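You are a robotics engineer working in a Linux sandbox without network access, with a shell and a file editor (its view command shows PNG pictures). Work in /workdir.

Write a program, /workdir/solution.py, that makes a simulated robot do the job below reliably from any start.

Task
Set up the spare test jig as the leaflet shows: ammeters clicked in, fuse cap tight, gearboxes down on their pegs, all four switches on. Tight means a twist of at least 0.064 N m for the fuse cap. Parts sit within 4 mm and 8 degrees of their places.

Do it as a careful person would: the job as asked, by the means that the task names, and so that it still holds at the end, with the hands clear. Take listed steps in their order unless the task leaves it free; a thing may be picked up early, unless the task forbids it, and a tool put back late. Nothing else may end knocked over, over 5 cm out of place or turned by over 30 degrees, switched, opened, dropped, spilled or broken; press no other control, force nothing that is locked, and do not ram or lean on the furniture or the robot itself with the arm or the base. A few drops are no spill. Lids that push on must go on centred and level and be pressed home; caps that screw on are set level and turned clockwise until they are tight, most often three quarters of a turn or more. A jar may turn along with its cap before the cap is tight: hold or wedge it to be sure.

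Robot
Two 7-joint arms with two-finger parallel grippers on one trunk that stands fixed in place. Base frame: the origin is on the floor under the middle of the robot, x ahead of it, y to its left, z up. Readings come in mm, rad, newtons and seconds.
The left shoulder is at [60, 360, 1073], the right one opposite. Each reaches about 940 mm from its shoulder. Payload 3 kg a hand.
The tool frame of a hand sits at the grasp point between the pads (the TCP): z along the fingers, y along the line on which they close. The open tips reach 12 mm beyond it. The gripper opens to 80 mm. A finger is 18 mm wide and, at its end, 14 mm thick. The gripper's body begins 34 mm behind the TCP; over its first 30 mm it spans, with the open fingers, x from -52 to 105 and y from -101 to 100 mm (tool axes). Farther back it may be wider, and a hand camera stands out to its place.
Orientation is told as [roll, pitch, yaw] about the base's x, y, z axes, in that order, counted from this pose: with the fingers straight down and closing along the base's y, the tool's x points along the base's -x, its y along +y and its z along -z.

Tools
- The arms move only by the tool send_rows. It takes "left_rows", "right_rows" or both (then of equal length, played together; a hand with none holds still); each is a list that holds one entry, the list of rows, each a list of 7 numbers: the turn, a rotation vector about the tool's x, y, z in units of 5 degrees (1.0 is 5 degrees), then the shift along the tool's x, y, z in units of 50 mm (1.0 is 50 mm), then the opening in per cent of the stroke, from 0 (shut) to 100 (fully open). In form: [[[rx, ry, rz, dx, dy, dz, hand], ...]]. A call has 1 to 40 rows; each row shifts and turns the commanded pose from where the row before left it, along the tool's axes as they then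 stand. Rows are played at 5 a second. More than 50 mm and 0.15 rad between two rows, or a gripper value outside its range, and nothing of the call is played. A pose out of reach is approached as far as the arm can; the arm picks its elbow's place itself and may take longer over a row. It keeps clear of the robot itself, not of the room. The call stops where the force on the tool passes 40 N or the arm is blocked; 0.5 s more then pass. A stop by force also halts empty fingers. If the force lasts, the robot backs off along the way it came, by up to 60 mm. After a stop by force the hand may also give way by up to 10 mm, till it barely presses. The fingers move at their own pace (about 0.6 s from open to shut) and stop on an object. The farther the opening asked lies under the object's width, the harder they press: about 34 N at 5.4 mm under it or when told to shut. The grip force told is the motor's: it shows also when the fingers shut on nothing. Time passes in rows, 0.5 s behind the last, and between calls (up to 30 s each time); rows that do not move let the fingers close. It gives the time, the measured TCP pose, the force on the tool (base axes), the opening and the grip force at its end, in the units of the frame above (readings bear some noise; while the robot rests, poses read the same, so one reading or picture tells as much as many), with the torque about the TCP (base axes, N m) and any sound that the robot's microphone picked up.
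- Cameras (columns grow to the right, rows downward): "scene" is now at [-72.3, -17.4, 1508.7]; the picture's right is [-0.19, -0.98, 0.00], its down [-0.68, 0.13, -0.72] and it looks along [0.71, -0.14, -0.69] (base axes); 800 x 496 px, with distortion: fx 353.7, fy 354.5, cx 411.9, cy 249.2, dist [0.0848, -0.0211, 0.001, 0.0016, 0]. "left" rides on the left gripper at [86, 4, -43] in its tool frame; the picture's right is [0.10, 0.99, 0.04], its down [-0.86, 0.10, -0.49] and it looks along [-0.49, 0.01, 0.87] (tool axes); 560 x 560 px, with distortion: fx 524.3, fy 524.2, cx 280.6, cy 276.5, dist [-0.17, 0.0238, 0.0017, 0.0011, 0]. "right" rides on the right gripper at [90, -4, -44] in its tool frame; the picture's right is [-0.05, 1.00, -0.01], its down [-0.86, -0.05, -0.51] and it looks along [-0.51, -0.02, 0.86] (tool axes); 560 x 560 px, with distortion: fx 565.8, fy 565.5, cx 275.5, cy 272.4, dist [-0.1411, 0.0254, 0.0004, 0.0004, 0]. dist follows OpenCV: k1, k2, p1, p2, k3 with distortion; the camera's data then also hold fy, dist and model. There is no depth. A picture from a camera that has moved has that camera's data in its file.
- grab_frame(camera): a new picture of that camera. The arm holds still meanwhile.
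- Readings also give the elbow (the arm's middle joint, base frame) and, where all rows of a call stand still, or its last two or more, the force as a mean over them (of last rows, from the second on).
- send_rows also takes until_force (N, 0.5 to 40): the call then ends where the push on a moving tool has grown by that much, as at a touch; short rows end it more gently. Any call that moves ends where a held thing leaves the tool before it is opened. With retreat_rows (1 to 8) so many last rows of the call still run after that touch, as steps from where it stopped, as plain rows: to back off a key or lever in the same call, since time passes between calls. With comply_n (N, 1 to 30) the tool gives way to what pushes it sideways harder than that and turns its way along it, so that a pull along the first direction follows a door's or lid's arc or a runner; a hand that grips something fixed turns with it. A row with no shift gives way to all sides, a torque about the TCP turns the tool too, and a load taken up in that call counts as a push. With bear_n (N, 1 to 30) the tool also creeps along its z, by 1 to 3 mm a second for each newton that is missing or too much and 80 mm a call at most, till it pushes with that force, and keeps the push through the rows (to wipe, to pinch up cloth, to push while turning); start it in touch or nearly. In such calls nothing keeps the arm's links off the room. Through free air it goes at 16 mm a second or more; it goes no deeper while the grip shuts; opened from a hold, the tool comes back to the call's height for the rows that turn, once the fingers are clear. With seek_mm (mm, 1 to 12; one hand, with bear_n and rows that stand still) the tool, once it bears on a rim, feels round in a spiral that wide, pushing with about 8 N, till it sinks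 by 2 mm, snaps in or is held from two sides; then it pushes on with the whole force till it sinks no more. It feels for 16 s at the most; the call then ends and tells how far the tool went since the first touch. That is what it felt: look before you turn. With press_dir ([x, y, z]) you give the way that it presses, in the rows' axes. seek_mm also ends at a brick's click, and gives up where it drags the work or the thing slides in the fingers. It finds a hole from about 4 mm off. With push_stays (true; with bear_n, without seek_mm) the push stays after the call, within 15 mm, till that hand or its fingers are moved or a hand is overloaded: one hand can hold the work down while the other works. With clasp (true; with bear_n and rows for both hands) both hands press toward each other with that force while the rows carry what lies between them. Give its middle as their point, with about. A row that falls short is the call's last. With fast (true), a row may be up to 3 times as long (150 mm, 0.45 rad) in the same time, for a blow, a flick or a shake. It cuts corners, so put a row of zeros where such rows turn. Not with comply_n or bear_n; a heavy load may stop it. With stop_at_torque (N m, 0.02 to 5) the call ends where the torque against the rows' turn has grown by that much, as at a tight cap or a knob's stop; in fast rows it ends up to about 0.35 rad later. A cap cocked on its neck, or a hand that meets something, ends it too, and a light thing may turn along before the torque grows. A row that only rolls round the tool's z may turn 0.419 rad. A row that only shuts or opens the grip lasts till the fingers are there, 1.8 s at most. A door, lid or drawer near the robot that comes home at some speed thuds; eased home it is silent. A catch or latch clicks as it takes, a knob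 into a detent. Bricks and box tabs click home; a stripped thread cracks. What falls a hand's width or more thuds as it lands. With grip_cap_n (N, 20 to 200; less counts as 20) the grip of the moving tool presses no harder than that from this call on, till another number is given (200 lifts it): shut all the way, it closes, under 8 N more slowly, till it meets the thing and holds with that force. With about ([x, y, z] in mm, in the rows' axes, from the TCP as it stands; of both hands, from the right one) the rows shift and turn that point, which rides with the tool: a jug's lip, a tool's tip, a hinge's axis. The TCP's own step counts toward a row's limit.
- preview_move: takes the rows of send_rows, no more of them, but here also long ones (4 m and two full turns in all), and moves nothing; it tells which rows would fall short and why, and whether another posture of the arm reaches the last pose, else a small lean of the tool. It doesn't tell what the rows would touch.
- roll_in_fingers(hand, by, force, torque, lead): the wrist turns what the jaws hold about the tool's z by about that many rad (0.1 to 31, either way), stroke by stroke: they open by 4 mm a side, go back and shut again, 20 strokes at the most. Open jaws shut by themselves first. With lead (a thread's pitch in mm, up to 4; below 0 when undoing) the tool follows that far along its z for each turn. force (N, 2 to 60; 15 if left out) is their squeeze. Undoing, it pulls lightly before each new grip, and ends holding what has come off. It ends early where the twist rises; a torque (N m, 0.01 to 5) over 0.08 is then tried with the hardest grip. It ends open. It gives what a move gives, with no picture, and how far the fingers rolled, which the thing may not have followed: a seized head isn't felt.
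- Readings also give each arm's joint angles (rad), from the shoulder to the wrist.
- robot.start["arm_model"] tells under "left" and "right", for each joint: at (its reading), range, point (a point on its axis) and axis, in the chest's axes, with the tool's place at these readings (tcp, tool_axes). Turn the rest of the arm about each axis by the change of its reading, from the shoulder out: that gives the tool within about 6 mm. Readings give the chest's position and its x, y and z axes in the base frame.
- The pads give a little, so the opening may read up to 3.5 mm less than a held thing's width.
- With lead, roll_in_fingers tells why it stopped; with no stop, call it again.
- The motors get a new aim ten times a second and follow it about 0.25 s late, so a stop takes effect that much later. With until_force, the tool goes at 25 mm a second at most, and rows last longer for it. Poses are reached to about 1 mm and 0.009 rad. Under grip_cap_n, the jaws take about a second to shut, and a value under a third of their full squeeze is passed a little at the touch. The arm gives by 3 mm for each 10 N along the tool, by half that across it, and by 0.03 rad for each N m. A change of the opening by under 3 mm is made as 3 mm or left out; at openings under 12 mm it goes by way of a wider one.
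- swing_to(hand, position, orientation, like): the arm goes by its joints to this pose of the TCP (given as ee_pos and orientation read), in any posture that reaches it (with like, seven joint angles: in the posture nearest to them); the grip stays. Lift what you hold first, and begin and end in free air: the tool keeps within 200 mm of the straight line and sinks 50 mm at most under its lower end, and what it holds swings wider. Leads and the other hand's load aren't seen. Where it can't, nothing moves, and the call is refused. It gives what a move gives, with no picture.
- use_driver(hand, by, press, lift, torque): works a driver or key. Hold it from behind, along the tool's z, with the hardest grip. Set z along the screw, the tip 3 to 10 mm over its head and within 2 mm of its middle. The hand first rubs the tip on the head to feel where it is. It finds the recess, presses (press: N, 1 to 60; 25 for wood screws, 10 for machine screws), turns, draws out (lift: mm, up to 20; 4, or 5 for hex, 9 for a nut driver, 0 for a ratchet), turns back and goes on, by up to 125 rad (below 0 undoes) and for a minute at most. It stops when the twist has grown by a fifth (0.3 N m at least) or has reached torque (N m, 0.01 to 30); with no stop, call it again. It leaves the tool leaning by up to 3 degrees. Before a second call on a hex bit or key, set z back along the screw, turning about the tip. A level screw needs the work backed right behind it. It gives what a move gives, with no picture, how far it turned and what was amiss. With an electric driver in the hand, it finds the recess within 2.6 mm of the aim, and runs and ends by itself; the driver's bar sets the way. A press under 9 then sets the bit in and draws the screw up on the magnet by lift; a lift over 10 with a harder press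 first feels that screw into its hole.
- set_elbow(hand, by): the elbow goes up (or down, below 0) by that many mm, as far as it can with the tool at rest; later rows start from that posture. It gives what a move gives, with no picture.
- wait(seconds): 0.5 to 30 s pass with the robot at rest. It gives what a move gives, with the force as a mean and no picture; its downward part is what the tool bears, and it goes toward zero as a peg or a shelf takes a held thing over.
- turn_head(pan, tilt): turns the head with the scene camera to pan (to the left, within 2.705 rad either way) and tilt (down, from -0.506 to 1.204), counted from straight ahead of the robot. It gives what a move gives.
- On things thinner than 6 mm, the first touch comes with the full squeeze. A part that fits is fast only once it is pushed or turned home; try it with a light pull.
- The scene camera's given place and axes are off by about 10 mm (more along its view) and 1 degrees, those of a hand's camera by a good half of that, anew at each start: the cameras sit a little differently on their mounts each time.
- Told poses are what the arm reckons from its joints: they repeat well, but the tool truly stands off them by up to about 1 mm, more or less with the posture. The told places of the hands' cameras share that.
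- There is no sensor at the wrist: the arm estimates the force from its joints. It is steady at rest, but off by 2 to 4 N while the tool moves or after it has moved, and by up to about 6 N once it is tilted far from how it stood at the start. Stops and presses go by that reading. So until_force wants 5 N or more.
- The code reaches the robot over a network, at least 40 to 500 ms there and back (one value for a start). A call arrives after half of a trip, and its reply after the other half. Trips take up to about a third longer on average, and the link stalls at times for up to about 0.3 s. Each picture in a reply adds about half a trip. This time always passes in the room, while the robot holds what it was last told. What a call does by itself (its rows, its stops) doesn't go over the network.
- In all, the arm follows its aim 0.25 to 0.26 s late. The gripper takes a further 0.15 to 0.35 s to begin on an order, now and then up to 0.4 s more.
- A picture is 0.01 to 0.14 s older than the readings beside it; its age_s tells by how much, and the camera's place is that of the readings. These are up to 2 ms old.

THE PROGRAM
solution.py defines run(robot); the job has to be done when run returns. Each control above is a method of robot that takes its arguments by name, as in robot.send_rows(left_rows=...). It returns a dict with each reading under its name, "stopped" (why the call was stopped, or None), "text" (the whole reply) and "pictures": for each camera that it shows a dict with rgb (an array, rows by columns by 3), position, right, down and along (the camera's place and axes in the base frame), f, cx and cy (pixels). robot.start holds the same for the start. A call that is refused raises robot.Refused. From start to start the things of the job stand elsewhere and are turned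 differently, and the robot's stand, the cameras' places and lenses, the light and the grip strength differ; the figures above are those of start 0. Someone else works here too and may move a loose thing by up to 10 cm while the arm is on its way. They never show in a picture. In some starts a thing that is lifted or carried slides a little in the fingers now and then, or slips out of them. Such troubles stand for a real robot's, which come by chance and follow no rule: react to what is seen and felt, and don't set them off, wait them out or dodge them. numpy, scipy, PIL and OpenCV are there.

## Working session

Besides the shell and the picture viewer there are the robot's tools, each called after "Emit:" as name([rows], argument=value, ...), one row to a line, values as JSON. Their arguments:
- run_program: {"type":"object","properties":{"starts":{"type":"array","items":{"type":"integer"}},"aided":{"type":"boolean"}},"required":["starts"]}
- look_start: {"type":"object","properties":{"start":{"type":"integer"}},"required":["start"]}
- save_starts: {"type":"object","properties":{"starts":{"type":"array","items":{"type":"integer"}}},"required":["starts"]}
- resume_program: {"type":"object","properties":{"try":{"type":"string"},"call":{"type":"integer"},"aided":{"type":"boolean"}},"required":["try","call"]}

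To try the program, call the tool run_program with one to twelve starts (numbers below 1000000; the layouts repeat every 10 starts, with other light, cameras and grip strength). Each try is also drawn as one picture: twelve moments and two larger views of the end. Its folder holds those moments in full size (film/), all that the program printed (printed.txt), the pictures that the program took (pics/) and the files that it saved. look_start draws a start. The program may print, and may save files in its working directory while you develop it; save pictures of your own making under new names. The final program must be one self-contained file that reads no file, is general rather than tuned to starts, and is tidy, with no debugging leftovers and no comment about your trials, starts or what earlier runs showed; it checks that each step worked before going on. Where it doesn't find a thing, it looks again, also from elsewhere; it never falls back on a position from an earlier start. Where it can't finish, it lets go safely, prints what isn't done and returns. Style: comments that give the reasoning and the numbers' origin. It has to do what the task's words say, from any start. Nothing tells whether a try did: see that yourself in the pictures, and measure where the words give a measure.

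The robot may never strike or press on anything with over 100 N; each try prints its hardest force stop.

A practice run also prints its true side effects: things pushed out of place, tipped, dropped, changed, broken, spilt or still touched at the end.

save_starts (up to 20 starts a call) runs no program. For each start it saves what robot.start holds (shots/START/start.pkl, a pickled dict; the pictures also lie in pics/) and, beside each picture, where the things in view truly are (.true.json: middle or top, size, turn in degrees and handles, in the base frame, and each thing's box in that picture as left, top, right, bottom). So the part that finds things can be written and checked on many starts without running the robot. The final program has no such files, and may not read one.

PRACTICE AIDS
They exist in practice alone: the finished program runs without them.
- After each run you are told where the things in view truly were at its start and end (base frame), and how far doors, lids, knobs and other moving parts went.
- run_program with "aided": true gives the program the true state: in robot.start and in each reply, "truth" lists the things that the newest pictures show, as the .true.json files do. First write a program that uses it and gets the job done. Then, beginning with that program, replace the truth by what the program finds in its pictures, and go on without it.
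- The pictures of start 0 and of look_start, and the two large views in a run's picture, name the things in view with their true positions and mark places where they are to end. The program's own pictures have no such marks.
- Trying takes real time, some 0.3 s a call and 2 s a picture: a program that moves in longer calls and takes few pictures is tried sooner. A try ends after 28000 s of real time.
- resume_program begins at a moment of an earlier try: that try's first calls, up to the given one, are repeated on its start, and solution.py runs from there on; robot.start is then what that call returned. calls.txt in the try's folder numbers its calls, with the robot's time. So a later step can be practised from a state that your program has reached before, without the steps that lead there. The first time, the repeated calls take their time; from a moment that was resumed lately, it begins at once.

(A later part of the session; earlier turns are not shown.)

View /workdir/runs/042_start183/film.png

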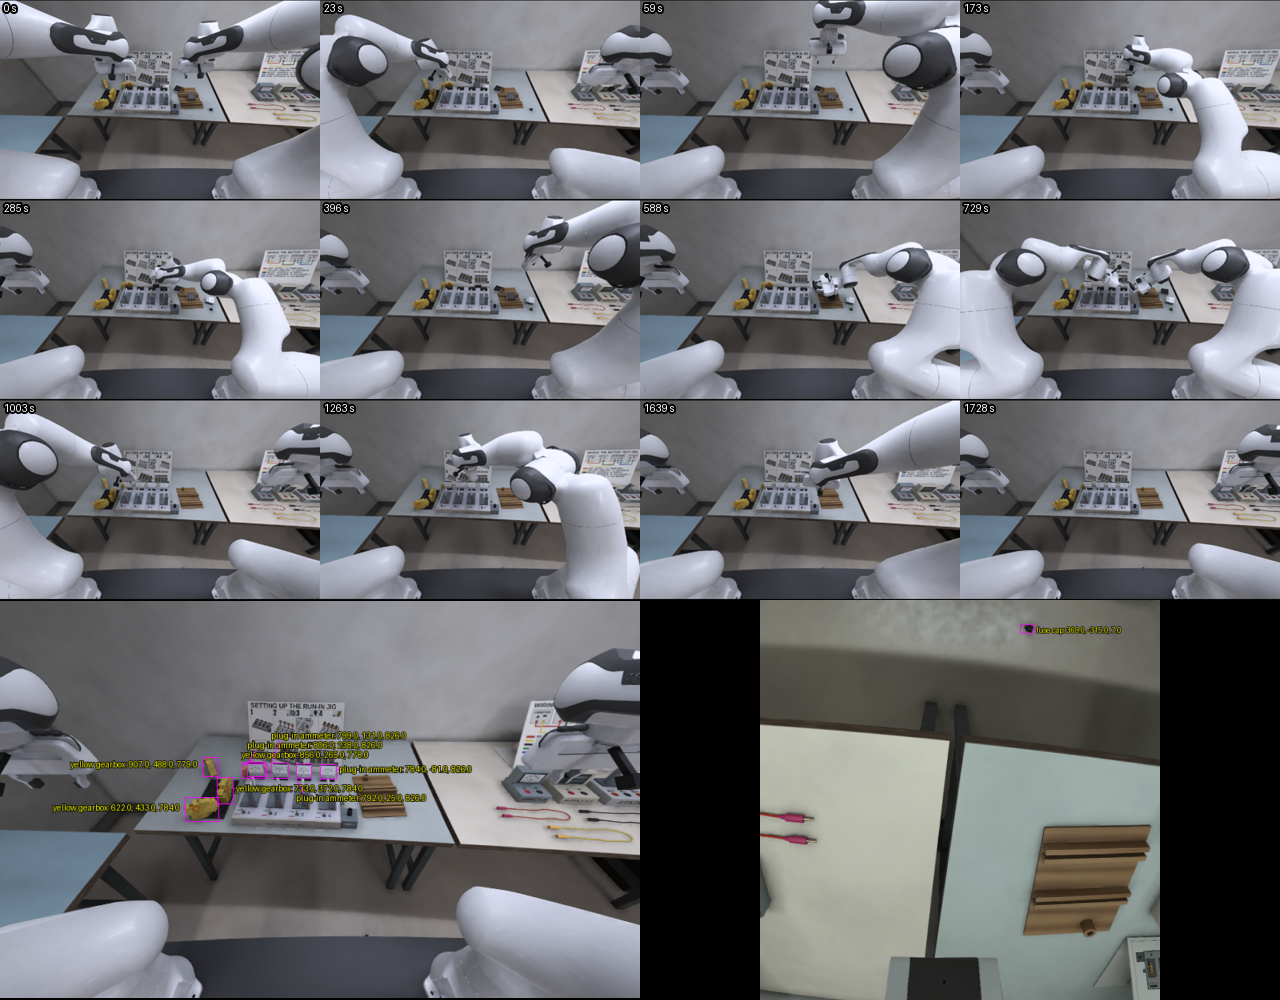

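View /workdir/dev/ends042.jpg

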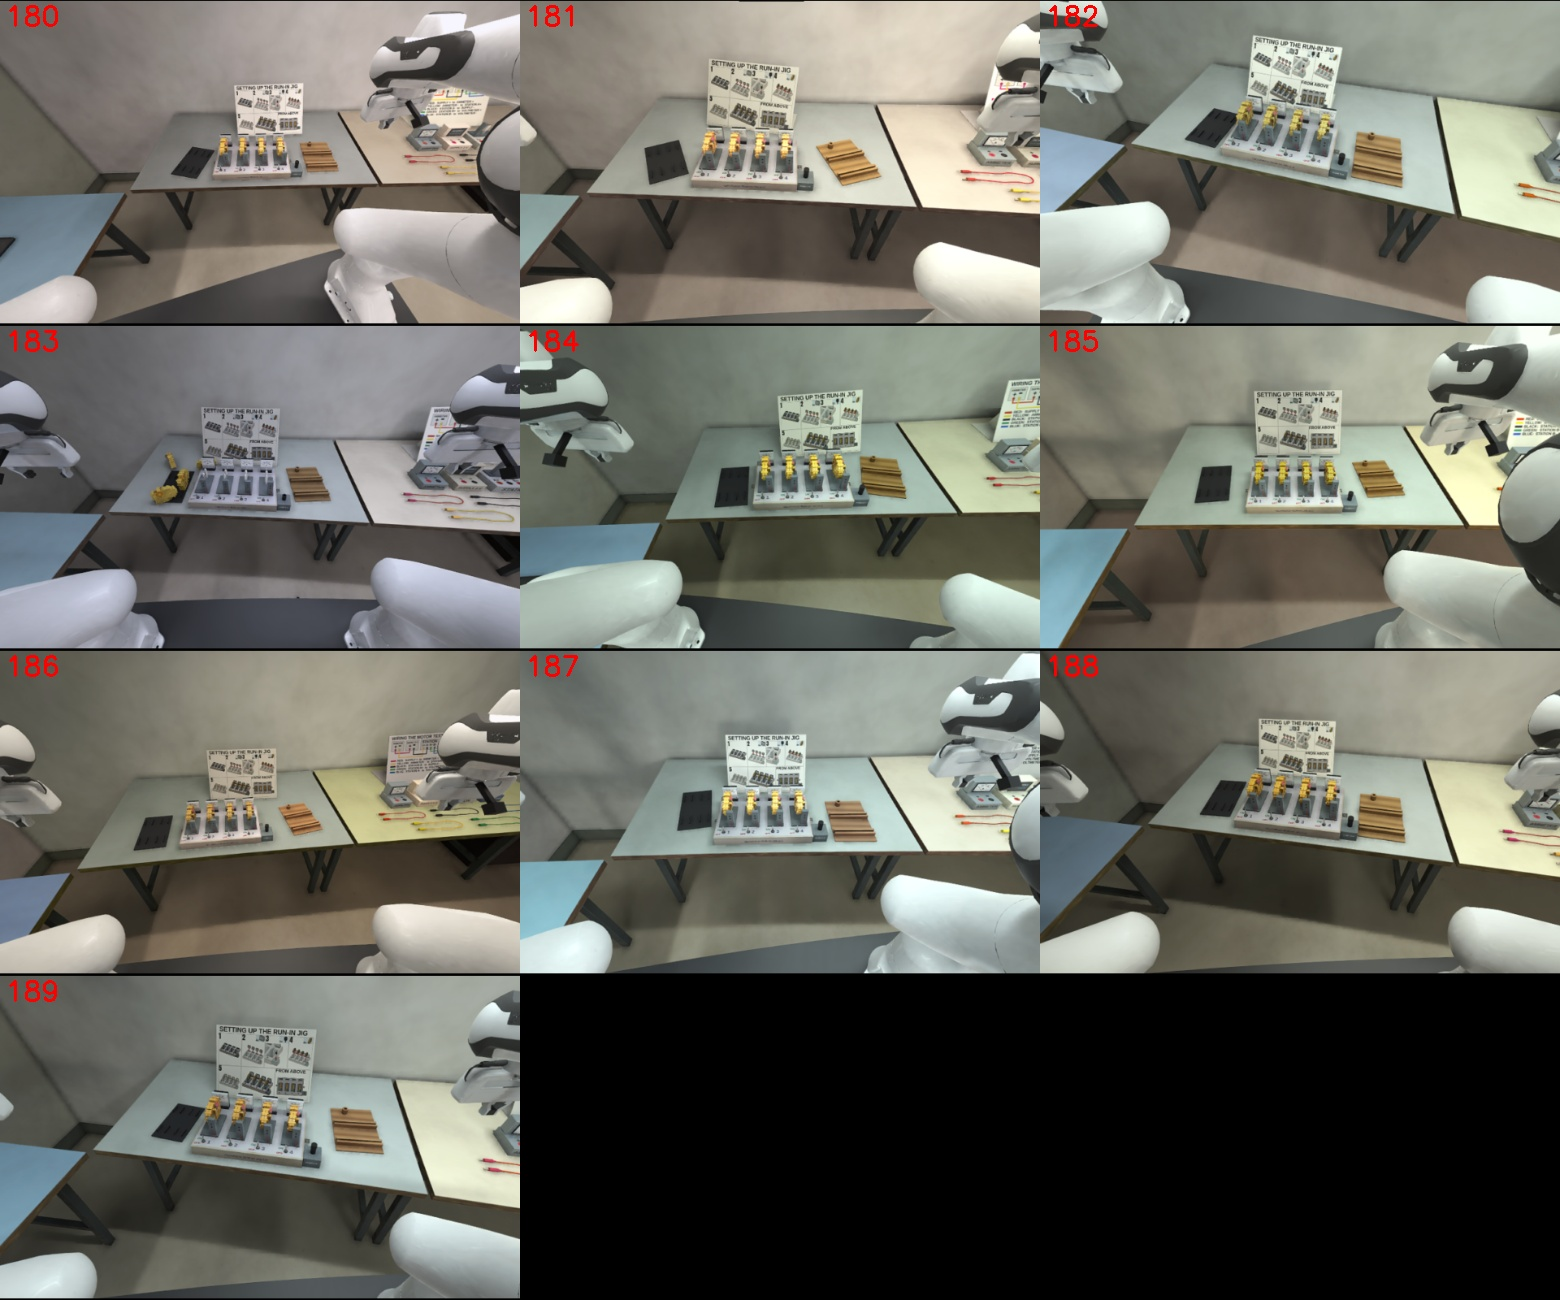

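```bash
cd /workdir && sed -n '/def fall_risk/,/^def spot_jig/p' src/45_jig.py; sed -n '/def route/,/def resting/p' src/50_hand.py; sed -n 368,384p runs/042_start183/calls.txt
```

```text
    def fall_risk(self, points):
        """How bad a fall from these places would be; 1 for a low carry over the middle of the bench.

        A part may bounce as far as it has fallen: off the front edge, or behind the jig and out of reach.
        """
        _, y, z = np.moveaxis(apply(inverse(self.T), points), -1, 0)
        return (z / 150) ** 2 * (1 + ((y - 100) / 90) ** 2) + np.exp(np.minimum(-y / 30, 4))


def spot_jig(view):
    def route(self, start, goal, obstacles):
        """Postures that lead clear from start to goal by straight swings of the joints, or None.

        Legs are checked only once they lie on the shortest way.
        """
        nodes = self.stations(start, goal)
        nodes = nodes[np.r_[True, True, self.room_at(nodes[2:], obstacles) > 20]]
        lengths = abs(nodes[:, None] - nodes).max(2) + 0.6
        # 25 mm all along, and 12 at a pinch; near an end the gap may shrink to what it is there.
        needs = np.r_[np.minimum(self.room_at(nodes[:2], obstacles) - 2, 25), np.full(len(nodes) - 2, 25.0)]
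        checked = set()
        while True:
            total, before = dijkstra(lengths, indices=0, return_predecessors=True)
            if not np.isfinite(total[1]):
                return None
            order = [1]
            while order[0]:
                order.insert(0, before[order[0]])
            for a, b in zip(order, order[1:]):
                if (a, b) in checked:
                    continue
                q = np.linspace(nodes[a], nodes[b], int(lengths[a, b] * 20))
                room, from_ends = self.room_at(q, obstacles), abs(q - q[[0, -1], None]).max(2)
                wished, least = (np.minimum((needs[[a, b], None] + growth * from_ends).min(0), most)
                                 for growth, most in ((80, 25), (10, 12)))
                if (room < least).any():
                    lengths[a, b] = lengths[b, a] = np.inf
                lengths[a, b] += max((wished - room).max(), 0)
                if self.load:  # it is carried low, and over the middle of the bench
                    places = self.load_places(q)
                    lengths[a, b] += self.cell.jig.fall_risk(places[1:]) @ norm(np.diff(places, axis=0), axis=1) / 300
                checked.add((a, b))
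                break
            else:
                return nodes[order]

    def swing(self, q, splits=3):
        """Swing the joints straight to q. Gives why it stopped, or None.

        swing_to takes a way of its own if the tool would stray 200 mm from the straight line or sink
        50 mm under its ends; such a swing goes in halves, so that the way stays the one that was checked.
        """
        tools = self.arm.forward(np.linspace(self.joints, q, 12))[0]
        places, T = tools[:, :3, 3], tools[-1]
        line = np.linspace(places[0], places[-1], len(places))
        if norm(places - line, axis=1).max() < 180 and places[:, 2].min() > line[:, 2].min() - 40:
            orientation = Rotation.from_matrix(T[:3, :3] @ TOOL_DOWN).as_euler("xyz")
            with suppress(Setback):
                return self.cell.call("swing_to", hand=self.name, position=T[:3, 3].tolist(),
                                      orientation=orientation.tolist(), like=q.tolist())["stopped"]
        if not splits:
            return "the robot finds no way"
        return self.swing((self.joints + q) / 2, splits - 1) or self.swing(q, splits - 1)

    def travel(self, T, near=None):
        """Go through free air to the pose T, in a posture like `near`. An idle other hand makes way."""
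        goal, strain = self.arm.solve(T, self.joints if near is None else near, 0.15 if near is None else 3.0)
        if not np.isfinite(strain[0]):
            raise Setback("a pose is out of reach")

        def way(least):
            if self.room_at(goal[0], self.other.room_taken()) > least:
                return self.route(self.joints, goal[0], self.cell.obstacles() + self.other.room_taken())
            return None

        if self.other.load or self.other.resting or T is self.rest:
            stations = way(8)
        elif (stations := way(28)) is None:
            self.other.park()
            stations = way(8)
        if stations is None and self.room_at(self.joints, self.cell.obstacles() + self.other.room_taken()) < 20:
            self.lift_clear()
            stations = way(8)
        if stations is None:
            raise Setback("no clear way to a pose")
        for q in stations[1:]:
            stopped = self.swing(q)
            self.check_load()
            if stopped:
                raise Setback(f"stopped on the way: {stopped}")
        distance, angle = apart(self.tool, T)
        if distance > 6 or angle > 3:
            raise Setback("the arm fell short of a pose")

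    @property
    def resting(self):
368 943.4 s swing_to
369 947.9 s swing_to
370 947.9 s grab_frame
371 951.1 s swing_to
372 951.2 s grab_frame
373 961.9 s send_rows
374 963.9 s swing_to
375 964.0 s grab_frame
376 964.8 s send_rows
377 967.4 s send_rows
378 968.2 s send_rows
379 969.4 s send_rows
380 973.2 s send_rows
381 983.9 s swing_to
382 985.3 s swing_to
383 986.9 s send_rows
384 989.7 s swing_to
```

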